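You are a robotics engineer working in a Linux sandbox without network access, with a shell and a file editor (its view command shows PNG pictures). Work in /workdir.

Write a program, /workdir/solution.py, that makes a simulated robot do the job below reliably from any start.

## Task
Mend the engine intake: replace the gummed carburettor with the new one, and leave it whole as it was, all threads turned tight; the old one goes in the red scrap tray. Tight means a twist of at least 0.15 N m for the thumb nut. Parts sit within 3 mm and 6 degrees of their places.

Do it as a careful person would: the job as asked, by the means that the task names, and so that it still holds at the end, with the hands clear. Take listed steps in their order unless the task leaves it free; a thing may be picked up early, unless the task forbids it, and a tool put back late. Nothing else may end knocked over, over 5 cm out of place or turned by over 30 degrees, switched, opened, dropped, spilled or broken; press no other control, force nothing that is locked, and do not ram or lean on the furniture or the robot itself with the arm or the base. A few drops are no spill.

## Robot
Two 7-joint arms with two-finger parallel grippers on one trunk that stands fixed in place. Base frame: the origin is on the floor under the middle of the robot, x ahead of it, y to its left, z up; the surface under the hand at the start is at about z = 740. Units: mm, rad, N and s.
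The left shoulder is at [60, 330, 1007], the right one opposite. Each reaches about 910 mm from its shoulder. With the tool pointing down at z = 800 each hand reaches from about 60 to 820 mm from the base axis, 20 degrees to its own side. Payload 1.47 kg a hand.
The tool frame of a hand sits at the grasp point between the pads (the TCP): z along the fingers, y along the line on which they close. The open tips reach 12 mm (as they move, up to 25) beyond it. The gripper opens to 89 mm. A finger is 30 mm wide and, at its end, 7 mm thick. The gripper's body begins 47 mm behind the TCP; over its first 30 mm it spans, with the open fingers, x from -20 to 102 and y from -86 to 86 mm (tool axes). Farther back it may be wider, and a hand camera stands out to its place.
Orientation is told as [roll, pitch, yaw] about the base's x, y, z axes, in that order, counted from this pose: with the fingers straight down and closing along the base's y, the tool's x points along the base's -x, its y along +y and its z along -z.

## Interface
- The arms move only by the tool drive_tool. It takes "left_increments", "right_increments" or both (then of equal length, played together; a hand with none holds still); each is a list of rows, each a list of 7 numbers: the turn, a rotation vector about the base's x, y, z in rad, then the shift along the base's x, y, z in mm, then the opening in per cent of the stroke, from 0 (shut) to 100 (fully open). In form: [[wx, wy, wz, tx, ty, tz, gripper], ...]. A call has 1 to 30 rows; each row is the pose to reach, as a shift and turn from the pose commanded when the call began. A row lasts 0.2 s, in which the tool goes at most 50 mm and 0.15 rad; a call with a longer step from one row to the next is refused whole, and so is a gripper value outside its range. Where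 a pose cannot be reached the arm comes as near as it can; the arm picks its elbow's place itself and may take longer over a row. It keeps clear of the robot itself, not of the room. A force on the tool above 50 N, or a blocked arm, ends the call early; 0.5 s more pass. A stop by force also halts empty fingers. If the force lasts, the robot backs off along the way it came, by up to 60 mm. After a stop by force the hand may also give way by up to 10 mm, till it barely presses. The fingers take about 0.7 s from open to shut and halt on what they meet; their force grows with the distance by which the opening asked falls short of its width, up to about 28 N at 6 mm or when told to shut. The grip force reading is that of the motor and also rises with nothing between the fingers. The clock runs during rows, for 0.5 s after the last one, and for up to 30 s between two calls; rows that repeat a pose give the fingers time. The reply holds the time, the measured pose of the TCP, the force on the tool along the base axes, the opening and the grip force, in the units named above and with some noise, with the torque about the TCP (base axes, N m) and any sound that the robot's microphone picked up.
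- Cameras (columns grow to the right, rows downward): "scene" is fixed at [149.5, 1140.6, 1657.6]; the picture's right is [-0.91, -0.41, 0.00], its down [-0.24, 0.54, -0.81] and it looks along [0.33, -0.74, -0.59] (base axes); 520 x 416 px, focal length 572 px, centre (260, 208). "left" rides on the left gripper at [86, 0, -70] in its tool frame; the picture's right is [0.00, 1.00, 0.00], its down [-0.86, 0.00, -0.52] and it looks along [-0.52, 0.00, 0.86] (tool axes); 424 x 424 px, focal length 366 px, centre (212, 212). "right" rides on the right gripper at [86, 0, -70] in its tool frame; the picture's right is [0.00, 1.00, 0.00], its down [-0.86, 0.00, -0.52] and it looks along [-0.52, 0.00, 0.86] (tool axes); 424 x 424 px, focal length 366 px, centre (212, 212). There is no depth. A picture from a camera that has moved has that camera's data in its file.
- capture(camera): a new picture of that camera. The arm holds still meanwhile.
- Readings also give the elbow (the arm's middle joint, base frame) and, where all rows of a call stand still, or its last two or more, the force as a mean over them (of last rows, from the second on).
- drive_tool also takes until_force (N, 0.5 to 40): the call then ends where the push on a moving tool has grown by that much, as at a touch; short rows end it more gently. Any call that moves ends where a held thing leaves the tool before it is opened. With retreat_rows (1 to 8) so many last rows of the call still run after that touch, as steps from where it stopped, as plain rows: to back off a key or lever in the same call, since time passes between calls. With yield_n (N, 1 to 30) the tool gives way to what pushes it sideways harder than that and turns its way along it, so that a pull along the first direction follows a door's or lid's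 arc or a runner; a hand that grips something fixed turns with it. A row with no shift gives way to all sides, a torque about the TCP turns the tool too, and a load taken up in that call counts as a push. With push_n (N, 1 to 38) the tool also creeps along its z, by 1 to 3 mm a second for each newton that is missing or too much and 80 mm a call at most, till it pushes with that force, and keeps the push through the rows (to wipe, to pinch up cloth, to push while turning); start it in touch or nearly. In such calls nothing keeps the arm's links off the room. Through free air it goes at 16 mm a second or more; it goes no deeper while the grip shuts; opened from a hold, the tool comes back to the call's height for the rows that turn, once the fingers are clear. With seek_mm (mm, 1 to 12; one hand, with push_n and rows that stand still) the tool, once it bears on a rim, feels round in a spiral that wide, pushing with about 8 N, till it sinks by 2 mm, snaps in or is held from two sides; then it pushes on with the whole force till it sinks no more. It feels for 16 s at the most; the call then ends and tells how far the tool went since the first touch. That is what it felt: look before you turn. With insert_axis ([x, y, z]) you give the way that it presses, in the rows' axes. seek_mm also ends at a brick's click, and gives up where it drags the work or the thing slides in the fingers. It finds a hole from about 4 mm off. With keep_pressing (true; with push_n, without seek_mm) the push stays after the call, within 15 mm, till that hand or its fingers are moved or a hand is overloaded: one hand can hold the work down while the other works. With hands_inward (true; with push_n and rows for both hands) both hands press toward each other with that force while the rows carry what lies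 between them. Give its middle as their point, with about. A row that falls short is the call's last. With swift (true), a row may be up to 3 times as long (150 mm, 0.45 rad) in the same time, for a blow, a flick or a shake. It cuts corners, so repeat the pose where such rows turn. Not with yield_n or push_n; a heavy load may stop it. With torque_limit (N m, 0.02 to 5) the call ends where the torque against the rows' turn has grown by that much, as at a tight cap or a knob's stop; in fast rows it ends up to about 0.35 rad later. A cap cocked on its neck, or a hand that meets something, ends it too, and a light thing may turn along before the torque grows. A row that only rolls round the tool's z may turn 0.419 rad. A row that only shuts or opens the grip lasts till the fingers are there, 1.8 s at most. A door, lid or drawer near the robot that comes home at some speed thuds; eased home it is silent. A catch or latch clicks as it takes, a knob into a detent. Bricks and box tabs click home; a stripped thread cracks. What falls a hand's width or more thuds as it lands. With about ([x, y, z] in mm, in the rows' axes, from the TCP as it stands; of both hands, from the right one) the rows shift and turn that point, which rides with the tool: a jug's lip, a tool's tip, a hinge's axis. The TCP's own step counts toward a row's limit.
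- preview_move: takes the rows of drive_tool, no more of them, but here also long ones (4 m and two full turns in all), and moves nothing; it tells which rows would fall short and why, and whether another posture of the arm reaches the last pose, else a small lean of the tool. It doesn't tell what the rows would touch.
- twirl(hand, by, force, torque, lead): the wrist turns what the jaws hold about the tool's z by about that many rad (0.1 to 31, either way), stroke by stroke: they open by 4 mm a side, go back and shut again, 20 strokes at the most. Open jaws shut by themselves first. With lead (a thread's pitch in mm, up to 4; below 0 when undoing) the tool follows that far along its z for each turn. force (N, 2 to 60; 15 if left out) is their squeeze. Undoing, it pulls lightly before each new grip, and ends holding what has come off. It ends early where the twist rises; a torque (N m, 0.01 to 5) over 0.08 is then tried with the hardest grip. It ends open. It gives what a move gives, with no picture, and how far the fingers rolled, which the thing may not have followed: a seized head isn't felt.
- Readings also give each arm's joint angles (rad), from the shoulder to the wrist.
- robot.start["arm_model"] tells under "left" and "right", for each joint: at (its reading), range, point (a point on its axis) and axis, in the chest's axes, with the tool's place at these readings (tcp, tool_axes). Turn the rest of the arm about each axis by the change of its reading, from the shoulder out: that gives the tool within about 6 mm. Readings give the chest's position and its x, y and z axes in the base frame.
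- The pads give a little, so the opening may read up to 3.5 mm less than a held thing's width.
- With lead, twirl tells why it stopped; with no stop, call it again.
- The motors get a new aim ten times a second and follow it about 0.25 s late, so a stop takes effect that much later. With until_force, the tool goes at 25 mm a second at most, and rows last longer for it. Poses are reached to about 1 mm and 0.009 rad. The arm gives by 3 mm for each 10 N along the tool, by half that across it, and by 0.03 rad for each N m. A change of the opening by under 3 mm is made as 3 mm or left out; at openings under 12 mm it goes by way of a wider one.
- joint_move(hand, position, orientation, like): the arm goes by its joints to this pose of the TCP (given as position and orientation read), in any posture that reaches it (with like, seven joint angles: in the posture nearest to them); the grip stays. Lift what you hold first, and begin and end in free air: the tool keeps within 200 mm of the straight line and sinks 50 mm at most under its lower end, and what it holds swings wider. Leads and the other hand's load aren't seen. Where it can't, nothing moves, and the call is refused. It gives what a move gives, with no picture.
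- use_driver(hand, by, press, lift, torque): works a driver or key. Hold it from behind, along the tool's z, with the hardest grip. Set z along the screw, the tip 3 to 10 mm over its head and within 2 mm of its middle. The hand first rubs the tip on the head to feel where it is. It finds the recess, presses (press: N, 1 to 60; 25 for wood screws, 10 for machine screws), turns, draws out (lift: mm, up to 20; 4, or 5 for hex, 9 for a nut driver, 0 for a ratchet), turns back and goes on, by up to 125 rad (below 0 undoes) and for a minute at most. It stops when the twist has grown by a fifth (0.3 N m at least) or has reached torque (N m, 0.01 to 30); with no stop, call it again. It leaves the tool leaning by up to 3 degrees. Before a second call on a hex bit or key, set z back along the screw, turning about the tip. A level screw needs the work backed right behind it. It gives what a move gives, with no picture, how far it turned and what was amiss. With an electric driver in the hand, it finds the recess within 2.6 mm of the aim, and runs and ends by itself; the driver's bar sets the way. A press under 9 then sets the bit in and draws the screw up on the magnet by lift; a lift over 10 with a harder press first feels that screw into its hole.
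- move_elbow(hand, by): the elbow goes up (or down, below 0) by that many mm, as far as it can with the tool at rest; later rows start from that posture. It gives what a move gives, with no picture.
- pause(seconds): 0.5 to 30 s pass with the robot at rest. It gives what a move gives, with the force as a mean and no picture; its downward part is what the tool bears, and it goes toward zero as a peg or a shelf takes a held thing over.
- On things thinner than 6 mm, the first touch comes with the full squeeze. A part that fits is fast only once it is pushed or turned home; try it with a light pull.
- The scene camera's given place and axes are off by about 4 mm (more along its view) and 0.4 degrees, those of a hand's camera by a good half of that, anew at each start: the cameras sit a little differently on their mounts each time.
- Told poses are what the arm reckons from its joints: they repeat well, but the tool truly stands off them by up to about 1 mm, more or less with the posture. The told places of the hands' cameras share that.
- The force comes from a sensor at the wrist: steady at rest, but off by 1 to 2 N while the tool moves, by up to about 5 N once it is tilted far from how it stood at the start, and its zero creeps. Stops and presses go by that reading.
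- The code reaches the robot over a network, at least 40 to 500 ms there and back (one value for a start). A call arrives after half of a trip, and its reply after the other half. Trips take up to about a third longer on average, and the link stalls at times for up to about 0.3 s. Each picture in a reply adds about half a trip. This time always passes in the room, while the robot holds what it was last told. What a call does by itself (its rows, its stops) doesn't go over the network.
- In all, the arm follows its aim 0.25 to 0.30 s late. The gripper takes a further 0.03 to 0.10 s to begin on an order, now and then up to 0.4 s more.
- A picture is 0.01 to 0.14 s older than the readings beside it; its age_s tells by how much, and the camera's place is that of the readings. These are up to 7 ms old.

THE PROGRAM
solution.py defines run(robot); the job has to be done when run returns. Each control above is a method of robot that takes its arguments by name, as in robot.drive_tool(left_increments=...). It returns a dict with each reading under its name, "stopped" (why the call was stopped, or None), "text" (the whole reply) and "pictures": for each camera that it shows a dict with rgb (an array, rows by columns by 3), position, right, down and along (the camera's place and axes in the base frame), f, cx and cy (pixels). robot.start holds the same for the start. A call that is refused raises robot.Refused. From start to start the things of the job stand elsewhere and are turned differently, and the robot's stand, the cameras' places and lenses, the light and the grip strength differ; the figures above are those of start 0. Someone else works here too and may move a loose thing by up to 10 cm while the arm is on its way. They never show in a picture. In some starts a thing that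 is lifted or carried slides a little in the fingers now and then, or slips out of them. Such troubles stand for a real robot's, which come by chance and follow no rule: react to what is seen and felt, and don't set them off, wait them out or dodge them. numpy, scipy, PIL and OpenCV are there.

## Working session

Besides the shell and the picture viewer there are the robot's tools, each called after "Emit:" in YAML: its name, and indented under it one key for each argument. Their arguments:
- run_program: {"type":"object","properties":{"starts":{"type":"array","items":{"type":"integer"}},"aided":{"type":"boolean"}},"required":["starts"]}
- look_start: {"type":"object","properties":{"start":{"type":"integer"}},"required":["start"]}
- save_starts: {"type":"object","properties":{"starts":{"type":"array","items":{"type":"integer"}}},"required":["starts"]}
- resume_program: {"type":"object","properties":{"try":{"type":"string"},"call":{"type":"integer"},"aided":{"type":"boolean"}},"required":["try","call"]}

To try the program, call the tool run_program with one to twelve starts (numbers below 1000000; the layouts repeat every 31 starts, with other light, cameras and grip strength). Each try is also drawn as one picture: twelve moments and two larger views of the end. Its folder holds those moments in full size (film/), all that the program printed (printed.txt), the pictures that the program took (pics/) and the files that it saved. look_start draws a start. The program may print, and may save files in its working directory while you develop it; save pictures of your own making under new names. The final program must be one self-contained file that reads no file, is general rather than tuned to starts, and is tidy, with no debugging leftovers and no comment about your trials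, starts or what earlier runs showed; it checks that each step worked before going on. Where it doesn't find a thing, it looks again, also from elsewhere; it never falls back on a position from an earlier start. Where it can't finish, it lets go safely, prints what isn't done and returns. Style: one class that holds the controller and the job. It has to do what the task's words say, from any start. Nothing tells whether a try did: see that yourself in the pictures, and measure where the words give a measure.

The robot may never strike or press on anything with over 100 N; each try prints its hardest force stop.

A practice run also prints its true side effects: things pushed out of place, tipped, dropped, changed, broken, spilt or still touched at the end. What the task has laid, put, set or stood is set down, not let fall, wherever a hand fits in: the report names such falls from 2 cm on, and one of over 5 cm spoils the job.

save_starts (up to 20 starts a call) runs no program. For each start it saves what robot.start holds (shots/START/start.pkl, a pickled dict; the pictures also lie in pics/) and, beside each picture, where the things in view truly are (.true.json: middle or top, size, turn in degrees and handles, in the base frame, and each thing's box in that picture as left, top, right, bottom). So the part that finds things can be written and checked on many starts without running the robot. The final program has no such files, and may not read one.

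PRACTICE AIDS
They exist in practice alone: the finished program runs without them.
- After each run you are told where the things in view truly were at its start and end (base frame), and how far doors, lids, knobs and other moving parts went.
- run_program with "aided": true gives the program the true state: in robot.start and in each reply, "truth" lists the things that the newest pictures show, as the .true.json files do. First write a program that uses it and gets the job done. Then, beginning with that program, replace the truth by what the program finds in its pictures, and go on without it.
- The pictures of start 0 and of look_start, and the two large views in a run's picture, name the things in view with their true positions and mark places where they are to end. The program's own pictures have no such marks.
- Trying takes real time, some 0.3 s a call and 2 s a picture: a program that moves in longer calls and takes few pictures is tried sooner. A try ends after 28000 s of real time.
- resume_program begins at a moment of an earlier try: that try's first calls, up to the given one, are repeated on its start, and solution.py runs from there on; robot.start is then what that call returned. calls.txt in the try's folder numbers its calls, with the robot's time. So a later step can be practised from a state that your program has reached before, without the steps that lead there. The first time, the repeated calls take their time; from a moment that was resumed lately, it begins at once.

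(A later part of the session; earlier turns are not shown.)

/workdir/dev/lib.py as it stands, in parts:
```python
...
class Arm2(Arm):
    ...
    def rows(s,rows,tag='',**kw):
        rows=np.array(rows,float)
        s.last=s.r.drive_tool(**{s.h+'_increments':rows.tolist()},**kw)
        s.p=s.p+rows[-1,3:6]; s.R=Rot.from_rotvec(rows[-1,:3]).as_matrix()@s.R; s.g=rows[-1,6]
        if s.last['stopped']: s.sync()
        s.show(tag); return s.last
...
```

```bash
cd /workdir; D=$(ls -d runs/* | tail -1); echo $D; sed 's/ q \[.*//; s/; the commanded pose.*//' $D/printed.txt | cut -c1-200 | grep -v '^ t=' | grep -v 'nut \[620.0, 157.0, 921' | grep -v '^back'; tail -1 $D/calls.txt
```

```text
runs/012_start0
turn t=432.3 [620.5, 103.2, 941.9] [-0.002, -0.006, 0.037] F [-3.6, -1.2, -0.6] T [0.01, 0.02, 0.04] w 24.3 28.1
      T thumb nut [620.0, 103.0, 924.0] 43.0 0 [915.0, 933.0]
pull t=433.7 [620.5, 103.3, 941.9] [-0.003, -0.004, 0.037] F [-2.8, -2.7, -6.9] T [-0.05, 0.0, 0.04] w 24.3 27.7
relax t=434.5 [620.5, 103.3, 941.9] [-0.003, -0.006, 0.037] F [-3.8, -1.4, -2.1] T [-0.05, 0.02, 0.04] w 24.3 28.0
fast t=443.6 [620.4, 103.4, 944.5] [-0.005, -0.002, -0.548] F [-3.7, -0.8, 0.5] T [0.24, -0.02, 0.04] w 24.7 28.4
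      T thumb nut [620.0, 103.0, 923.0] 82.0 0 [914.0, 932.0]
fast t=451.8 [620.9, 103.0, 942.2] [-0.003, -0.002, -0.553] F [-2.2, -1.2, -0.3] T [0.0, 0.06, 0.03] w 24.7 27.8
      T thumb nut [620.0, 103.0, 922.0] 123.0 0 [913.0, 931.0]
fast t=460.2 [620.4, 103.1, 941.4] [0.0, -0.002, -0.562] F [-4.3, -1.8, -0.2] T [0.27, -0.14, 0.01] w 23.9 27.7
      T thumb nut [620.0, 103.0, 921.0] 163.0 0 [912.0, 930.0]
fast t=468.4 [620.5, 103.0, 940.3] [-0.002, -0.002, -0.567] F [-3.4, -0.7, 1.8] T [0.01, 0.01, 0.05] w 24.7 27.8
      T thumb nut [620.0, 103.0, 920.0] -158.0 0 [911.0, 929.0]
fast t=477.4 [620.5, 103.1, 939.5] [-0.002, -0.002, -0.562] F [-2.7, -0.9, 0.5] T [0.07, -0.05, 0.04] w 24.7 27.8
      T thumb nut [620.0, 103.0, 920.0] -118.0 0 [911.0, 929.0]
fast t=485.4 [620.8, 103.3, 938.7] [-0.002, -0.005, 0.621] F [-0.3, -0.4, -0.3] T [0.09, 0.03, 0.0] w 23.9 27.9
     >> ['stopped in row 12 (left hand): the torque grew by the amount asked
      T thumb nut [620.0, 103.0, 919.0] -10.0 0 [910.0, 928.0]
pause t=486.6 [620.8, 103.3, 938.7] [-0.002, -0.007, 0.622] F [-0.7, 0.4, 0.0] T [-0.03, -0.08, 0.02] w 23.9 27.6
inc t=488.6 [620.8, 103.4, 938.7] [-0.003, -0.005, 0.562] F [2.1, -2.0, 1.1] T [0.01, -0.04, 0.06] w 23.9 27.7
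inc t=489.9 [620.8, 103.3, 938.7] [-0.003, -0.005, 0.504] F [3.1, -3.0, 0.9] T [0.11, 0.02, 0.09] w 23.9 27.6
inc t=491.1 [620.9, 103.3, 938.6] [-0.002, -0.007, 0.443] F [2.9, -2.9, 1.4] T [0.17, 0.01, 0.07] w 23.9 28.3
      T thumb nut [620.0, 103.0, 919.0] -20.0 0 [910.0, 928.0]
inc t=492.5 [620.9, 103.2, 938.6] [0.002, -0.007, 0.382] F [2.4, -3.2, 1.4] T [0.2, -0.01, 0.1] w 23.9 28.3
inc t=493.7 [620.9, 103.1, 938.6] [0.003, -0.009, 0.321] F [2.1, -2.9, 1.5] T [0.05, 0.06, 0.09] w 23.9 28.3
inc t=494.9 [620.8, 103.1, 938.6] [0.0, -0.01, 0.263] F [2.6, -4.0, 1.1] T [0.17, -0.03, 0.08] w 23.9 28.4
      T thumb nut [620.0, 103.0, 919.0] -30.0 0 [910.0, 928.0]
inc t=496.3 [620.9, 103.1, 938.6] [0.0, -0.009, 0.203] F [2.5, -3.4, 1.2] T [0.19, -0.05, 0.09] w 23.9 28.1
inc t=497.5 [620.9, 103.0, 938.5] [0.002, -0.01, 0.143] F [2.8, -3.3, 1.6] T [0.19, -0.04, 0.1] w 23.9 27.0
inc t=498.8 [620.9, 103.0, 938.5] [0.001, -0.009, 0.082] F [2.9, -3.6, 1.7] T [0.24, -0.03, 0.1] w 23.9 27.9
      T thumb nut [620.0, 103.0, 919.0] -40.0 0 [910.0, 928.0]
inc t=500.1 [621.0, 103.0, 938.5] [0.002, -0.005, 0.024] F [2.9, -3.8, 1.5] T [0.2, -0.13, 0.09] w 23.9 28.3
inc t=501.5 [620.9, 102.9, 938.5] [0.003, -0.005, -0.037] F [2.3, -3.7, 1.7] T [0.16, 0.02, 0.11] w 23.9 27.9
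inc t=502.7 [620.9, 102.9, 938.5] [0.003, -0.007, -0.098] F [2.7, -3.8, 1.8] T [0.16, -0.03, 0.11] w 23.9 28.1
      T thumb nut [620.0, 103.0, 919.0] -51.0 0 [910.0, 928.0]
inc t=504.1 [620.9, 102.9, 938.4] [0.002, -0.009, -0.159] F [3.3, -4.2, 0.0] T [0.07, 0.05, 0.15] w 23.9 27.4
inc t=505.4 [620.9, 102.9, 938.4] [0.0, -0.007, -0.215] F [2.7, -3.9, 0.0] T [0.26, -0.11, 0.14] w 23.9 28.1
roll t=511.1 [620.1, 104.8, 989.1] [-0.002, 0.0, -3.14] F [0.2, -0.2, -0.6] T [0.04, 0.03, 0.02] w 39.1 0.0
twirl t=565.9 [620.0, 157.2, 939.0] [0.003, -0.001, 0.073] F [0.0, -0.5, -0.4] T [0.07, 0.0, 0.01] w 37.6 0.0
     >> ['fingers rolled: 11.798', 'strokes: 6', 'stopped: it turns too hard, or the strokes slip, at about 0.23 N m']
      T air cleaner cover [620.0, 130.0, 890.0] -90.0 0 [871.0, 910.0]
      T thumb nut [620.0, 157.0, 919.0] -99.0 0 [910.0, 928.0]
      T thumb nut [620.0, 103.0, 919.0] -57.0 0 [910.0, 928.0]
undo t=568.2 [620.0, 157.3, 939.0] [0.002, -0.002, 0.092] F [-0.8, -0.5, -0.4] T [0.15, -0.05, 0.2] w 24.3 27.8
     >> ['stopped in row 2 (left hand): the torque grew by the amount asked
inc t=569.5 [620.0, 157.3, 939.0] [0.002, -0.002, 0.122] F [0.4, -0.7, -0.4] T [0.17, 0.02, -0.07] w 24.3 28.3
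inc t=570.7 [620.0, 157.3, 939.0] [0.001, -0.002, 0.168] F [0.5, -0.9, -0.4] T [0.23, 0.01, -0.07] w 24.3 27.6
inc t=571.9 [620.0, 157.2, 939.0] [0.002, -0.002, 0.203] F [0.0, 0.9, 0.0] T [-0.21, 0.0, -0.07] w 24.3 28.3
inc t=573.1 [620.0, 157.3, 939.0] [0.002, -0.002, 0.243] F [0.2, -1.0, -0.4] T [0.2, -0.03, -0.13] w 24.3 27.8
inc t=574.3 [620.0, 157.3, 939.0] [0.002, -0.001, 0.281] F [-0.9, 0.8, 0.6] T [-0.05, 0.0, -0.11] w 24.3 28.3
inc t=575.6 [620.0, 157.3, 939.0] [0.0, -0.002, 0.325] F [0.6, -1.1, -0.2] T [0.09, -0.07, -0.08] w 23.9 27.6
      T air cleaner cover [621.0, 130.0, 890.0] -90.0 0 [871.0, 910.0]
      T thumb nut [620.0, 157.0, 919.0] -85.0 0 [910.0, 928.0]
      T thumb nut [620.0, 103.0, 919.0] -57.0 0 [910.0, 928.0]
320 577.8 s drive_tool
```

```bash
cd /workdir
cat > dev/core.py <<'E'
import numpy as np, cv2, pickle
from scipy.spatial.transform import Rotation
DOWN=np.diag([-1.,1.,-1.,1.])
def pose(shift=(0,0,0),turn=(0,0,0)):
    T=np.eye(4); T[:3,:3]=cv2.Rodrigues(np.array(turn,float))[0]; T[:3,3]=shift; return T
def upright(x,y,z,yaw): return pose((x,y,z),(0,0,yaw))
def apply(T,P): return np.asarray(P)@T[:3,:3].T+T[:3,3]
def rotvec(T): return Rotation.from_matrix(T[:3,:3]).as_rotvec()
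def wrap(a): return (a+np.pi)%(2*np.pi)-np.pi
def arm_model(start,hand):
    m=start['arm_model'][hand]; C=np.array(start['chest axes']).T; o=np.array(start['chest position'])
    ax=np.array(m['axis'])@C.T; T=np.eye(4)
    T[:3,:3]=Rotation.from_matrix(C@np.array(m['tool_axes']).T).as_matrix(); T[:3,3]=C@np.array(m['tcp'])+o
    return dict(at=np.array(m['at']),rng=np.array(m['range']),pt=np.array(m['point'])@C.T+o,ax=ax/np.linalg.norm(ax,axis=1)[:,None],tool=T,side=1 if hand=='left' else -1)
def forward(m,q):
    T=np.eye(4);P=np.empty((7,3));A=np.empty((7,3))
    for i in range(7):
        P[i]=apply(T,m['pt'][i]);A[i]=T[:3,:3]@m['ax'][i]
        S=pose(turn=A[i]*(q[i]-m['at'][i])); S[:3,3]=P[i]-S[:3,:3]@P[i]; T=S@T
    return T@m['tool'],P,A
def posture(m,T):
    d=T[:3,3]-m['pt'][0]
    q=np.array([-m['side']*np.arctan2(d[1],d[0]),0.3,0,1.6,0,1.3,0]); free=[0,1,3,4,5,6]
    F=forward(m,q)[0]; E=F[:3,:3].T@T[:3,:3]
    q[6]=-m['side']*np.arctan2(E[1,0]-E[0,1],E[0,0]+E[1,1])
    for it in range(40):
        F,P,A=forward(m,q)
        e=np.r_[(T[:3,3]-F[:3,3])/300,cv2.Rodrigues(T[:3,:3]@F[:3,:3].T)[0].ravel()]
        if np.abs(e).max()<1e-3:
            q[6]=wrap(q[6]); return q
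        J=np.vstack([np.cross(A,F[:3,3]-P).T/300,A.T])[:,free]
        s=np.linalg.solve(J.T@J+1e-4*np.eye(6),J.T@e); q[free]+=s/max(1,np.abs(s).max()/0.4)
        q[3]=max(q[3],0.45)
    return None
E
cat > dev/t1.py <<'E'
exec(open('dev/core.py').read())
import time
d=pickle.load(open('shots/0/start.pkl','rb'))
for h,sg in(('left',1),('right',-1)):
    m=arm_model(d,h)
    for z in (765,800,880,940,1000,1050):
        out=[]
        for tilt in (0,15,30,45):
            r=600
            while posture(m,pose((60+r,330*sg,z),(0,-np.radians(tilt),0))@upright(0,0,0,np.pi)@DOWN) is not None: r+=5
            out.append(r)
        print(h,z,out)
    t=time.time();print(np.round(posture(m,upright(620,157*sg,938,1.57*sg)@DOWN),2),time.time()-t)
    print(np.round(posture(m,upright(300,300*sg,765,1.57*sg)@DOWN),2))
    print(np.round(posture(m,upright(250,450*sg,1120,1.57*sg)@DOWN),2))
E
python3 dev/t1.py
```

```text
left 765 [725, 790, 835, 870]
left 800 [725, 790, 840, 875]
left 880 [715, 780, 840, 880]
left 940 [700, 770, 830, 875]
left 1000 [680, 755, 820, 870]
left 1050 [660, 735, 800, 860]
[ 0.3   0.41  0.    1.58 -0.    1.15 -1.27] 0.0012733936309814453
[ 0.12 -0.28  0.    3.05 -0.    0.37 -1.45]
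[-0.56 -0.83  0.    2.26 -0.    1.71 -2.13]
right 765 [725, 790, 835, 870]
right 800 [725, 790, 840, 875]
right 880 [715, 780, 840, 880]
right 940 [700, 770, 830, 875]
right 1000 [680, 755, 820, 870]
right 1050 [660, 735, 800, 860]
[ 0.3   0.41  0.    1.58 -0.    1.15 -1.27] 0.0013070106506347656
[ 0.12 -0.28  0.    3.05 -0.    0.37 -1.45]
[-0.56 -0.83  0.    2.26 -0.    1.71 -2.13]
```

```bash
cd /workdir; cat > dev/x8.py <<'E'
def run(robot):
    S=robot.start; M={h:arm_model(S,h) for h in('left','right')}
    T={t['name']:t for t in S['truth']}
    last=[S]
    def jm(h,P):
        q=posture(M[h],P)
        if q is None or abs(q[6])>3.0: print('no posture',h,P[:3,3],q); return False
        rpy=Rotation.from_matrix((P@DOWN)[:3,:3]).as_euler('xyz')
        try: d=robot.joint_move(hand=h,position=P[:3,3].tolist(),orientation=rpy.tolist(),like=q.tolist())
        except robot.Refused as e: print('refused',e); return False
        print(h,'dt %.1f'%(d['time_s']-last[0]['time_s']),np.round(np.array(d[h+'_position'])-P[:3,3],1),np.round(np.array(d[h+'_joint angles'])-q,2),d['stopped']); last[0]=d
        return True
    def snap(cam,name):
        d=robot.capture(camera=cam); pickle.dump(d,open(name+'.pkl','wb')); return d
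    e=np.array(T['air cleaner cover']['centre']); main='left' if e[1]>0 else 'right'; other='right' if main=='left' else 'left'
    sg=M[main]['side']
    jm(other,upright(280,-sg*430,1130,-sg*1.0)@DOWN)
    for i,(dy,z,yaw) in enumerate([(0,1040,0.6),(0,1000,np.pi/2),(0,1000,np.pi),(0,1000,1.5*np.pi),(27,985,1.5*np.pi),(27,940,1.5*np.pi),(27,940,np.pi/2),(0,1000,np.pi/2)]):
        if jm(main,upright(e[0],e[1]+dy,z,sg*yaw)@DOWN) and i<7: snap(main,'e%d'%i)
    jm(main,upright(280,sg*430,1130,sg*1.0)@DOWN)
    d=snap('scene','s0')
    T.update({t['name']:t for t in d['truth']})
    prev=None
    for name,key in (('new carburettor','c'),('red scrap tray','t')):
        if name not in T: continue
        c=np.array(T[name].get('centre',T[name].get('top')))
        h='left' if c[1]>0 else 'right'; s=M[h]['side']
        if prev and prev!=h: jm(prev,upright(280,-s*430,1130,-s*1.0)@DOWN)
        prev=h
        r=c[:2]-M[h]['pt'][0][:2]; az=np.arctan2(r[1],r[0]); u=r/np.linalg.norm(r)
        for i,(back,z,yaw,tilt) in enumerate([(170,1020,0.35*s,0),(max(0,np.linalg.norm(r)-670),990,np.pi/2*s,0)]):
            if jm(h,upright(c[0]-u[0]*back,c[1]-u[1]*back,z,az+yaw)@DOWN): snap(h,'%s%d'%(key,i))
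E
cat dev/core.py dev/x8.py > solution.py
```

```text
(no output)
```

Emit:
run_program:
  starts: [3,6,10,18,22,29]
  aided: true

```text
start 3: the program ran to its end; ended at 31 s after 25 calls; force stops 0; side effects: none; picture: runs/013_start3/film.png
truly, at the start (base frame, mm): heat insulator middle [680.0, 270.0, 809.0], turned 90.0 degrees; new carburettor middle [872.0, 111.0, 765.0], turned 167.0 degrees; filter base middle [680.0, 270.0, 874.0], turned 90.0 degrees; air cleaner cover middle [680.0, 270.0, 891.0], turned 90.0 degrees; thumb nut middle [680.0, 243.0, 919.0], turned 90.0 degrees; thumb nut middle [680.0, 297.0, 919.0], turned 90.0 degrees; gummed carburettor middle [689.0, 270.0, 841.0], turned 90.0 degrees; red scrap tray top [607.0, -106.0, 744.0], turned 99.0 degrees; scrap tray middle [607.0, -106.0, 757.0], turned 99.0 degrees; leaflet middle [424.0, 550.0, 873.0], turned 92.0 degrees
truly, at the end (base frame, mm): heat insulator middle [680.0, 270.0, 809.0], turned 90.0 degrees; new carburettor middle [872.0, 111.0, 765.0], turned 167.0 degrees; filter base middle [680.0, 270.0, 874.0], turned 90.0 degrees; air cleaner cover middle [680.0, 270.0, 891.0], turned 90.0 degrees; thumb nut middle [680.0, 243.0, 919.0], turned 90.0 degrees; thumb nut middle [680.0, 297.0, 919.0], turned 90.0 degrees; gummed carburettor middle [689.0, 270.0, 841.0], turned 90.0 degrees; red scrap tray top [607.0, -106.0, 744.0], turned 99.0 degrees; scrap tray middle [607.0, -106.0, 757.0], turned 99.0 degrees; leaflet middle [424.0, 550.0, 873.0], turned 92.0 degrees
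right dt 1.8 [-0.5  0.2 -0.2] [ 0.06 -0.   -0.03  0.   -0.03 -0.    0.03] None
left dt 2.1 [ 0.4  0.1 -0.3] [-0.01  0.    0.02 -0.   -0.01  0.    0.01] None
left dt 2.0 [-0.2  0.   0. ] [ 0.01  0.   -0.02 -0.01  0.01  0.01 -0.01] None
left dt 2.6 [-0.1  0.6  0. ] [ 0.    0.   -0.01 -0.    0.01  0.   -0.  ] None
left dt 2.7 [-0.3  0.3 -0.1] [ 0.01 -0.   -0.01  0.    0.01 -0.   -0.01] None
left dt 1.1 [-0.3 -0.1  0.7] [ 0.01 -0.   -0.02  0.    0.01 -0.   -0.01] None
left dt 1.0 [ 0.  -0.1  0.8] [ 0.02 -0.   -0.02  0.    0.01 -0.   -0.01] None
left dt 4.4 [0.1 0.1 0.3] [-0.04  0.    0.05 -0.   -0.03  0.    0.01] None
left dt 1.1 [ 0.1 -0.3 -0.6] [-0.04  0.    0.06 -0.   -0.03  0.    0.02] None
left dt 2.2 [-0.2 -0.2 -0.4] [ 0.06 -0.   -0.03  0.   -0.02  0.    0.04] None
no posture left [ 707.8628942   155.26071056 1020.        ] None
left dt 2.8 [-0.2 -0.3  0. ] [-0.01 -0.01  0.03  0.01 -0.03 -0.01  0.01] None
left dt 2.7 [-1.   0.3  0.2] [ 0.06 -0.   -0.04  0.   -0.02 -0.    0.03] None
right dt 1.7 [-0.2 -0.2 -0.7] [-0.01  0.    0.01  0.   -0.    0.    0.01] None
right dt 2.3 [0.2 0.3 0.3] [ 0.01  0.   -0.02 -0.    0.01  0.   -0.01] None

start 6: the program ran to its end; ended at 33 s after 27 calls; force stops 0; side effects: none; picture: runs/013_start6/film.png
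truly, at the start (base frame, mm): heat insulator middle [670.0, -120.0, 809.0], turned -90.0 degrees; new carburettor middle [565.0, -26.0, 765.0], turned 72.0 degrees; filter base middle [670.0, -120.0, 874.0], turned -90.0 degrees; air cleaner cover middle [670.0, -120.0, 891.0], turned -90.0 degrees; thumb nut middle [670.0, -93.0, 919.0], turned -90.0 degrees; thumb nut middle [670.0, -147.0, 919.0], turned -90.0 degrees; gummed carburettor middle [661.0, -120.0, 841.0], turned -90.0 degrees; red scrap tray top [549.0, 182.0, 744.0], turned -108.0 degrees
truly, at the end (base frame, mm): heat insulator middle [670.0, -120.0, 809.0], turned -90.0 degrees; new carburettor middle [565.0, -26.0, 765.0], turned 72.0 degrees; filter base middle [670.0, -120.0, 874.0], turned -90.0 degrees; air cleaner cover middle [670.0, -120.0, 891.0], turned -90.0 degrees; thumb nut middle [670.0, -93.0, 919.0], turned -90.0 degrees; thumb nut middle [670.0, -147.0, 919.0], turned -90.0 degrees; gummed carburettor middle [661.0, -120.0, 841.0], turned -90.0 degrees; red scrap tray top [549.0, 182.0, 744.0], turned -108.0 degrees; scrap tray middle [549.0, 182.0, 757.0], turned -108.0 degrees
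left dt 2.2 [-0.3  0.2 -0.4] [ 0.06 -0.   -0.04  0.   -0.02  0.    0.03] None
right dt 2.4 [-0.3  0.6 -0.4] [ 0.01 -0.   -0.02  0.01  0.01 -0.   -0.  ] None
right dt 2.0 [ 0.3 -0.1  0.2] [-0.01  0.    0.01 -0.01 -0.    0.    0.01] None
right dt 2.6 [-0.4  0.3 -0.2] [ 0.01 -0.   -0.01  0.    0.01 -0.   -0.  ] None
right dt 2.7 [-0.6  0.1 -0.3] [ 0.01 -0.   -0.01  0.01  0.01 -0.   -0.  ] None
right dt 1.1 [ 0.5  0.3 -0.1] [ 0.    0.   -0.   -0.01  0.    0.    0.  ] None
right dt 1.1 [0.4 0.5 0.6] [ 0.    0.   -0.01 -0.    0.01  0.   -0.  ] None
right dt 4.4 [-0.2 -0.3 -0.1] [-0.02 -0.    0.03  0.   -0.02 -0.    0.01] None
right dt 1.1 [-0.2 -0.2 -0.6] [-0.02 -0.    0.03  0.01 -0.02 -0.    0.01] None
right dt 2.5 [0.  0.1 0.1] [ 0.06 -0.   -0.03  0.   -0.03 -0.    0.04] None
right dt 1.9 [0.4 0.6 0. ] [ 0.    0.01 -0.   -0.01 -0.    0.01  0.  ] None
right dt 2.3 [ 0.3  0.2 -0.1] [ 0.01  0.01 -0.02 -0.01  0.01  0.01 -0.01] None
right dt 2.4 [-0.3 -0.4  0.2] [ 0.06 -0.   -0.04  0.   -0.03 -0.    0.03] None
left dt 1.5 [-0.5 -0.1 -1. ] [ 0.02 -0.   -0.02  0.   -0.01 -0.    0.01] None
left dt 2.3 [ 0.5 -0.1  0. ] [-0.07  0.01  0.07 -0.01 -0.01  0.01  0.01] None

start 10: the program ran to its end; ended at 41 s after 27 calls; force stops 0; side effects: none; picture: runs/013_start10/film.png
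truly, at the start (base frame, mm): heat insulator middle [620.0, -170.0, 809.0], turned -90.0 degrees; new carburettor middle [723.0, -4.0, 765.0], turned 115.0 degrees; filter base middle [620.0, -170.0, 874.0], turned -90.0 degrees; air cleaner cover middle [620.0, -170.0, 891.0], turned -90.0 degrees; thumb nut middle [620.0, -143.0, 919.0], turned -90.0 degrees; thumb nut middle [620.0, -197.0, 919.0], turned -90.0 degrees; gummed carburettor middle [611.0, -170.0, 841.0], turned -90.0 degrees; red scrap tray top [517.0, 138.0, 744.0], turned -86.0 degrees; scrap tray middle [517.0, 138.0, 757.0], turned -86.0 degrees
truly, at the end (base frame, mm): heat insulator middle [620.0, -170.0, 809.0], turned -90.0 degrees; new carburettor middle [723.0, -4.0, 765.0], turned 115.0 degrees; filter base middle [620.0, -170.0, 874.0], turned -90.0 degrees; air cleaner cover middle [620.0, -170.0, 891.0], turned -90.0 degrees; thumb nut middle [620.0, -143.0, 919.0], turned -90.0 degrees; thumb nut middle [620.0, -197.0, 919.0], turned -90.0 degrees; gummed carburettor middle [611.0, -170.0, 841.0], turned -90.0 degrees; red scrap tray top [517.0, 138.0, 744.0], turned -86.0 degrees; scrap tray middle [517.0, 138.0, 757.0], turned -86.0 degrees
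left dt 2.4 [-0.6 -0.5  0. ] [ 0.06 -0.   -0.04 -0.   -0.02  0.    0.04] None
right dt 2.2 [-0.2 -0.5 -0.4] [-0.03 -0.    0.03  0.   -0.01 -0.    0.01] None
right dt 2.6 [-0.7  0.4 -0.1] [ 0. -0. -0.  0.  0. -0.  0.] None
right dt 3.1 [-0.3  0.2  0.4] [ 0.02  0.   -0.03 -0.    0.01  0.   -0.01] None
right dt 3.3 [ 0.   0.  -0.4] [ 0.01 -0.   -0.02  0.    0.   -0.   -0.01] None
right dt 1.6 [-0.1  0.3 -0.1] [ 0.  0. -0. -0. -0.  0. -0.] None
right dt 1.5 [0.2 0.3 1. ] [ 0.  0. -0. -0. -0.  0. -0.] None
right dt 4.9 [ 0.3 -0.3 -0.3] [-0.03  0.    0.04 -0.   -0.02 -0.    0.01] None
right dt 1.6 [ 0.2  0.2 -0.5] [-0.03 -0.    0.03  0.   -0.01 -0.    0.01] None
right dt 2.4 [-0.2  0.2  0. ] [ 0.06 -0.   -0.03  0.   -0.02 -0.    0.03] None
right dt 3.4 [-0.1 -1.3 -0.6] [-0.03 -0.    0.04  0.01 -0.01 -0.01  0.  ] None
right dt 3.5 [-0.5  0.1  0.1] [ 0.02 -0.   -0.04  0.    0.03  0.   -0.01] None
right dt 3.3 [-0.8 -0.2  0.2] [ 0.06 -0.   -0.03 -0.   -0.02  0.    0.04] None
left dt 1.8 [ 0.3 -0.2 -0.3] [-0.01 -0.    0.01  0.    0.   -0.   -0.  ] None
left dt 2.8 [ 0.4  0.1 -0.4] [-0.04  0.01  0.04 -0.01 -0.    0.    0.  ] None

start 18: the program ran to its end; ended at 30 s after 26 calls; force stops 0; side effects: none; picture: runs/013_start18/film.png
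truly, at the start (base frame, mm): heat insulator middle [570.0, -20.0, 809.0], turned -90.0 degrees; new carburettor middle [535.0, 108.0, 765.0], turned 73.0 degrees; filter base middle [570.0, -20.0, 874.0], turned -90.0 degrees; air cleaner cover middle [570.0, -20.0, 891.0], turned -90.0 degrees; thumb nut middle [570.0, 7.0, 919.0], turned -90.0 degrees; thumb nut middle [570.0, -47.0, 919.0], turned -90.0 degrees; gummed carburettor middle [561.0, -20.0, 841.0], turned -90.0 degrees; red scrap tray top [510.0, 265.0, 744.0], turned -94.0 degrees
truly, at the end (base frame, mm): air cleaner cover middle [570.0, -20.0, 891.0], turned -90.0 degrees; thumb nut middle [570.0, -47.0, 919.0], turned -88.0 degrees; red scrap tray top [510.0, 265.0, 744.0], turned -94.0 degrees; scrap tray middle [510.0, 265.0, 757.0], turned -94.0 degrees
left dt 2.4 [ 0.4 -0.1 -0.1] [ 0.06 -0.   -0.04  0.   -0.02 -0.    0.04] None
right dt 1.8 [-0.1  0.3 -0.4] [ 0.01 -0.   -0.01  0.    0.   -0.    0.  ] None
right dt 2.1 [-0.3 -0.2  0.2] [ 0.02 -0.   -0.03  0.    0.01  0.   -0.01] None
right dt 2.6 [ 0.1 -0.2  0.1] [ 0.02  0.   -0.03 -0.    0.01  0.   -0.01] None
right dt 2.6 [ 0.2 -0.1  0.3] [ 0. -0. -0.  0.  0. -0.  0.] None
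right dt 0.9 [ 0.2 -0.7  1. ] [-0. -0.  0.  0. -0. -0.  0.] None
right dt 1.0 [-0.3 -0.6  0. ] [-0. -0.  0.  0. -0. -0.  0.] None
right dt 4.3 [ 0.5  0.  -0.5] [-0.03  0.    0.03 -0.   -0.02  0.    0.01] None
right dt 1.0 [ 0.1 -0.2  0.8] [-0.02 -0.    0.03  0.   -0.01 -0.    0.01] None
right dt 2.6 [-0.9  0.2 -0.1] [ 0.06 -0.   -0.04  0.   -0.02  0.    0.03] None
left dt 1.9 [ 0.4 -0.5 -0.3] [ 0.01  0.   -0.01 -0.   -0.    0.    0.01] None
left dt 2.2 [-0.1  0.1 -0.5] [-0.06  0.    0.07 -0.   -0.01  0.    0.01] None
left dt 2.4 [0.1 0.2 0. ] [ 0.04 -0.   -0.03  0.   -0.02 -0.    0.02] None
left dt 2.1 [0.3 0.3 0.7] [-0.02  0.    0.02 -0.    0.    0.    0.  ] None

start 22: the program ran to its end; ended at 35 s after 26 calls; force stops 0; side effects: none; picture: runs/013_start22/film.png
truly, at the start (base frame, mm): heat insulator middle [570.0, 180.0, 809.0], turned -90.0 degrees; new carburettor middle [540.0, 357.0, 765.0], turned -26.0 degrees; filter base middle [570.0, 180.0, 874.0], turned -90.0 degrees; air cleaner cover middle [570.0, 180.0, 891.0], turned -90.0 degrees; thumb nut middle [570.0, 207.0, 919.0], turned -90.0 degrees; thumb nut middle [570.0, 153.0, 919.0], turned -90.0 degrees; gummed carburettor middle [561.0, 180.0, 841.0], turned -90.0 degrees; red scrap tray top [429.0, 523.0, 744.0], turned -80.0 degrees; scrap tray middle [429.0, 523.0, 757.0], turned -80.0 degrees
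truly, at the end (base frame, mm): new carburettor middle [540.0, 357.0, 765.0], turned -26.0 degrees; air cleaner cover middle [570.0, 180.0, 891.0], turned -90.0 degrees; thumb nut middle [570.0, 207.0, 919.0], turned -90.0 degrees; thumb nut middle [570.0, 153.0, 919.0], turned -90.0 degrees; gummed carburettor middle [561.0, 180.0, 841.0], turned -90.0 degrees; red scrap tray top [429.0, 523.0, 744.0], turned -80.0 degrees; scrap tray middle [429.0, 523.0, 757.0], turned -80.0 degrees
right dt 2.8 [ 0.9 -0.1 -0.2] [ 0.06 -0.   -0.04 -0.   -0.02 -0.    0.04] None
left dt 6.3 [ 0.1 -0.5 -0.1] [-0.03  0.    0.04 -0.   -0.    0.   -0.  ] None
left dt 2.0 [0.2 0.1 0. ] [ 0.02  0.   -0.02 -0.01  0.    0.   -0.  ] None
left dt 2.7 [ 0.3  0.3 -0.3] [ 0.02  0.   -0.03 -0.    0.01  0.   -0.01] None
left dt 2.6 [ 0.1  0.3 -0.3] [ 0.04  0.   -0.04 -0.    0.01  0.   -0.01] None
left dt 1.0 [-0.5 -0.9 -0.2] [ 0.06  0.   -0.06 -0.    0.01  0.   -0.01] None
left dt 1.1 [ 0.4  0.  -0.3] [ 0.06  0.   -0.06 -0.01  0.02  0.01 -0.01] None
left dt 4.4 [0.4 0.  0.1] [-0.04 -0.    0.05  0.   -0.01 -0.    0.01] None
left dt 1.1 [-0.8 -0.5 -0.6] [-0.06 -0.    0.07  0.01 -0.01 -0.    0.01] None
left dt 2.2 [ 0.1  0.3 -0.2] [ 0.06  0.   -0.04 -0.   -0.02  0.    0.04] None
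left dt 1.4 [-0.6  0.1  0. ] [-0.01 -0.    0.01  0.    0.    0.   -0.  ] None
left dt 2.3 [ 0.4 -0.2  0.2] [-0.02  0.    0.02 -0.    0.   -0.    0.  ] None
left dt 2.2 [-0.1  0.   0.4] [ 0.06  0.   -0.04 -0.   -0.03  0.    0.03] None
left dt 2.3 [ 0.5  0.1 -0.5] [-0.  0. -0. -0.  0. -0. -0.] None

start 29: the program ran to its end; ended at 48 s after 27 calls; force stops 1, the hardest at 60 N; side effects: none; picture: runs/013_start29/film.png
truly, at the start (base frame, mm): heat insulator middle [670.0, -120.0, 809.0], turned -90.0 degrees; new carburettor middle [806.0, -20.0, 765.0], turned 43.0 degrees; filter base middle [670.0, -120.0, 874.0], turned -90.0 degrees; air cleaner cover middle [670.0, -120.0, 891.0], turned -90.0 degrees; thumb nut middle [670.0, -93.0, 919.0], turned -90.0 degrees; thumb nut middle [670.0, -147.0, 919.0], turned -90.0 degrees; gummed carburettor middle [661.0, -120.0, 841.0], turned -90.0 degrees; red scrap tray top [711.0, 158.0, 744.0], turned -77.0 degrees
truly, at the end (base frame, mm): heat insulator middle [670.0, -120.0, 809.0], turned -90.0 degrees; new carburettor middle [806.0, -20.0, 765.0], turned 43.0 degrees; filter base middle [670.0, -120.0, 874.0], turned -90.0 degrees; air cleaner cover middle [670.0, -120.0, 891.0], turned -90.0 degrees; thumb nut middle [670.0, -93.0, 919.0], turned -90.0 degrees; thumb nut middle [670.0, -147.0, 919.0], turned -90.0 degrees; gummed carburettor middle [661.0, -120.0, 841.0], turned -90.0 degrees; red scrap tray top [711.0, 158.0, 744.0], turned -77.0 degrees; scrap tray middle [711.0, 158.0, 757.0], turned -77.0 degrees
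left dt 2.2 [ 0.   0.2 -0.1] [ 0.06  0.   -0.04 -0.   -0.02  0.    0.04] None
right dt 2.6 [0.3 0.  0.1] [-0.   -0.   -0.    0.01  0.01 -0.   -0.01] None
right dt 3.0 [-0.4 -0.1  0.3] [ 0.01  0.   -0.01 -0.01  0.01  0.01 -0.  ] None
right dt 3.6 [ 0.2  0.1 -0.3] [ 0.    0.   -0.01 -0.    0.01  0.   -0.  ] None
right dt 3.7 [-0.1  0.1  0. ] [-0.   -0.   -0.    0.01  0.   -0.01 -0.  ] None
right dt 1.9 [ 0.2 -0.2  0.5] [-0. -0.  0.  0. -0. -0. -0.] None
right dt 2.1 [-0.4 -0.1  1. ] [-0.   -0.01  0.    0.01  0.   -0.   -0.  ] None
right dt 3.7 [-17.8   4.3  -1.9] [ 0.02 -0.03 -0.    0.04  0.01  0.02  1.73] stopped (right hand): the force on the tool passed its limit at 60 N (the readings are from after the stop); the commanded pose is now the measured one
right dt 3.9 [-0.3 -0.3  0.2] [-0.04  0.    0.06 -0.   -0.04  0.    0.02] None
right dt 2.9 [-0.6  0.   0. ] [ 0.06 -0.   -0.03  0.   -0.02  0.    0.04] None
right dt 4.3 [ 0.1 -1.1  1.2] [-0.   -0.   -0.    0.01  0.   -0.   -0.  ] None
right dt 3.5 [ 0.  -0.7  0.4] [-0.01 -0.    0.02  0.   -0.01  0.    0.  ] None
right dt 4.4 [ 0.5  0.  -0.5] [ 0.06 -0.   -0.04  0.   -0.02 -0.    0.04] None
left dt 2.2 [-0.  -0.8 -0.3] [-0.07  0.    0.08 -0.01 -0.01  0.    0.01] None
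left dt 3.3 [ 0.5 -0.   0. ] [ 0.02  0.02 -0.05 -0.03  0.04  0.02 -0.01] None
```

```bash
cd /workdir; ls -d runs/*| tail -6; for D in $(ls -d runs/* | tail -6); do stat -c '%y %n' $D/e0.pkl $D/printed.txt; done; cat $(ls -d runs/* | tail -6 | head -1)/printed.txt
```

```text
runs/013_start10
runs/013_start18
runs/013_start22
runs/013_start29
runs/013_start3
runs/013_start6
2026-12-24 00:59:16.454780114 +0000 runs/013_start10/e0.pkl
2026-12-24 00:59:53.659165834 +0000 runs/013_start10/printed.txt
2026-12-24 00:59:14.827252851 +0000 runs/013_start18/e0.pkl
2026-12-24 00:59:45.576272085 +0000 runs/013_start18/printed.txt
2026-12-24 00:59:16.121153902 +0000 runs/013_start22/e0.pkl
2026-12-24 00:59:45.751804629 +0000 runs/013_start22/printed.txt
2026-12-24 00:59:52.578771499 +0000 runs/013_start29/e0.pkl
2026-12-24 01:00:32.224292441 +0000 runs/013_start29/printed.txt
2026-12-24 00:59:51.668178476 +0000 runs/013_start3/e0.pkl
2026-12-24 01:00:19.579818718 +0000 runs/013_start3/printed.txt
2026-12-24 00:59:15.595247428 +0000 runs/013_start6/e0.pkl
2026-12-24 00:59:49.375580923 +0000 runs/013_start6/printed.txt
left dt 2.4 [-0.6 -0.5  0. ] [ 0.06 -0.   -0.04 -0.   -0.02  0.    0.04] None
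right dt 2.2 [-0.2 -0.5 -0.4] [-0.03 -0.    0.03  0.   -0.01 -0.    0.01] None
right dt 2.6 [-0.7  0.4 -0.1] [ 0. -0. -0.  0.  0. -0.  0.] None
right dt 3.1 [-0.3  0.2  0.4] [ 0.02  0.   -0.03 -0.    0.01  0.   -0.01] None
right dt 3.3 [ 0.   0.  -0.4] [ 0.01 -0.   -0.02  0.    0.   -0.   -0.01] None
right dt 1.6 [-0.1  0.3 -0.1] [ 0.  0. -0. -0. -0.  0. -0.] None
right dt 1.5 [0.2 0.3 1. ] [ 0.  0. -0. -0. -0.  0. -0.] None
right dt 4.9 [ 0.3 -0.3 -0.3] [-0.03  0.    0.04 -0.   -0.02 -0.    0.01] None
right dt 1.6 [ 0.2  0.2 -0.5] [-0.03 -0.    0.03  0.   -0.01 -0.    0.01] None
right dt 2.4 [-0.2  0.2  0. ] [ 0.06 -0.   -0.03  0.   -0.02 -0.    0.03] None
right dt 3.4 [-0.1 -1.3 -0.6] [-0.03 -0.    0.04  0.01 -0.01 -0.01  0.  ] None
right dt 3.5 [-0.5  0.1  0.1] [ 0.02 -0.   -0.04  0.    0.03  0.   -0.01] None
right dt 3.3 [-0.8 -0.2  0.2] [ 0.06 -0.   -0.03 -0.   -0.02  0.    0.04] None
left dt 1.8 [ 0.3 -0.2 -0.3] [-0.01 -0.    0.01  0.    0.   -0.   -0.  ] None
left dt 2.8 [ 0.4  0.1 -0.4] [-0.04  0.01  0.04 -0.01 -0.    0.    0.  ] None
```

```bash
cd /workdir && ls && cat dev/core.py && cat dev/x8.py
```

```text
dev
pics
runs
shots
solution.py
start0
view
import numpy as np, cv2, pickle
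from scipy.spatial.transform import Rotation
DOWN=np.diag([-1.,1.,-1.,1.])
def pose(shift=(0,0,0),turn=(0,0,0)):
    T=np.eye(4); T[:3,:3]=cv2.Rodrigues(np.array(turn,float))[0]; T[:3,3]=shift; return T
def upright(x,y,z,yaw): return pose((x,y,z),(0,0,yaw))
def apply(T,P): return np.asarray(P)@T[:3,:3].T+T[:3,3]
def rotvec(T): return Rotation.from_matrix(T[:3,:3]).as_rotvec()
def wrap(a): return (a+np.pi)%(2*np.pi)-np.pi
def arm_model(start,hand):
    m=start['arm_model'][hand]; C=np.array(start['chest axes']).T; o=np.array(start['chest position'])
    ax=np.array(m['axis'])@C.T; T=np.eye(4)
    T[:3,:3]=Rotation.from_matrix(C@np.array(m['tool_axes']).T).as_matrix(); T[:3,3]=C@np.array(m['tcp'])+o
    return dict(at=np.array(m['at']),rng=np.array(m['range']),pt=np.array(m['point'])@C.T+o,ax=ax/np.linalg.norm(ax,axis=1)[:,None],tool=T,side=1 if hand=='left' else -1)
def forward(m,q):
    T=np.eye(4);P=np.empty((7,3));A=np.empty((7,3))
    for i in range(7):
        P[i]=apply(T,m['pt'][i]);A[i]=T[:3,:3]@m['ax'][i]
        S=pose(turn=A[i]*(q[i]-m['at'][i])); S[:3,3]=P[i]-S[:3,:3]@P[i]; T=S@T
    return T@m['tool'],P,A
def posture(m,T):
    d=T[:3,3]-m['pt'][0]
    q=np.array([-m['side']*np.arctan2(d[1],d[0]),0.3,0,1.6,0,1.3,0]); free=[0,1,3,4,5,6]
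    F=forward(m,q)[0]; E=F[:3,:3].T@T[:3,:3]
    q[6]=-m['side']*np.arctan2(E[1,0]-E[0,1],E[0,0]+E[1,1])
    for it in range(40):
        F,P,A=forward(m,q)
        e=np.r_[(T[:3,3]-F[:3,3])/300,cv2.Rodrigues(T[:3,:3]@F[:3,:3].T)[0].ravel()]
        if np.abs(e).max()<1e-3:
            q[6]=wrap(q[6]); return q
        J=np.vstack([np.cross(A,F[:3,3]-P).T/300,A.T])[:,free]
        s=np.linalg.solve(J.T@J+1e-4*np.eye(6),J.T@e); q[free]+=s/max(1,np.abs(s).max()/0.4)
        q[3]=max(q[3],0.45)
    return None
def run(robot):
    S=robot.start; M={h:arm_model(S,h) for h in('left','right')}
    T={t['name']:t for t in S['truth']}
    last=[S]
    def jm(h,P):
        q=posture(M[h],P)
        if q is None or abs(q[6])>3.0: print('no posture',h,P[:3,3],q); return False
        rpy=Rotation.from_matrix((P@DOWN)[:3,:3]).as_euler('xyz')
        try: d=robot.joint_move(hand=h,position=P[:3,3].tolist(),orientation=rpy.tolist(),like=q.tolist())
        except robot.Refused as e: print('refused',e); return False
        print(h,'dt %.1f'%(d['time_s']-last[0]['time_s']),np.round(np.array(d[h+'_position'])-P[:3,3],1),np.round(np.array(d[h+'_joint angles'])-q,2),d['stopped']); last[0]=d
        return True
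    def snap(cam,name):
        d=robot.capture(camera=cam); pickle.dump(d,open(name+'.pkl','wb')); return d
    e=np.array(T['air cleaner cover']['centre']); main='left' if e[1]>0 else 'right'; other='right' if main=='left' else 'left'
    sg=M[main]['side']
    jm(other,upright(280,-sg*430,1130,-sg*1.0)@DOWN)
    for i,(dy,z,yaw) in enumerate([(0,1040,0.6),(0,1000,np.pi/2),(0,1000,np.pi),(0,1000,1.5*np.pi),(27,985,1.5*np.pi),(27,940,1.5*np.pi),(27,940,np.pi/2),(0,1000,np.pi/2)]):
        if jm(main,upright(e[0],e[1]+dy,z,sg*yaw)@DOWN) and i<7: snap(main,'e%d'%i)
    jm(main,upright(280,sg*430,1130,sg*1.0)@DOWN)
    d=snap('scene','s0')
    T.update({t['name']:t for t in d['truth']})
    prev=None
    for name,key in (('new carburettor','c'),('red scrap tray','t')):
        if name not in T: continue
        c=np.array(T[name].get('centre',T[name].get('top')))
        h='left' if c[1]>0 else 'right'; s=M[h]['side']
        if prev and prev!=h: jm(prev,upright(280,-s*430,1130,-s*1.0)@DOWN)
        prev=h
        r=c[:2]-M[h]['pt'][0][:2]; az=np.arctan2(r[1],r[0]); u=r/np.linalg.norm(r)
        for i,(back,z,yaw,tilt) in enumerate([(170,1020,0.35*s,0),(max(0,np.linalg.norm(r)-670),990,np.pi/2*s,0)]):
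            if jm(h,upright(c[0]-u[0]*back,c[1]-u[1]*back,z,az+yaw)@DOWN): snap(h,'%s%d'%(key,i))
```

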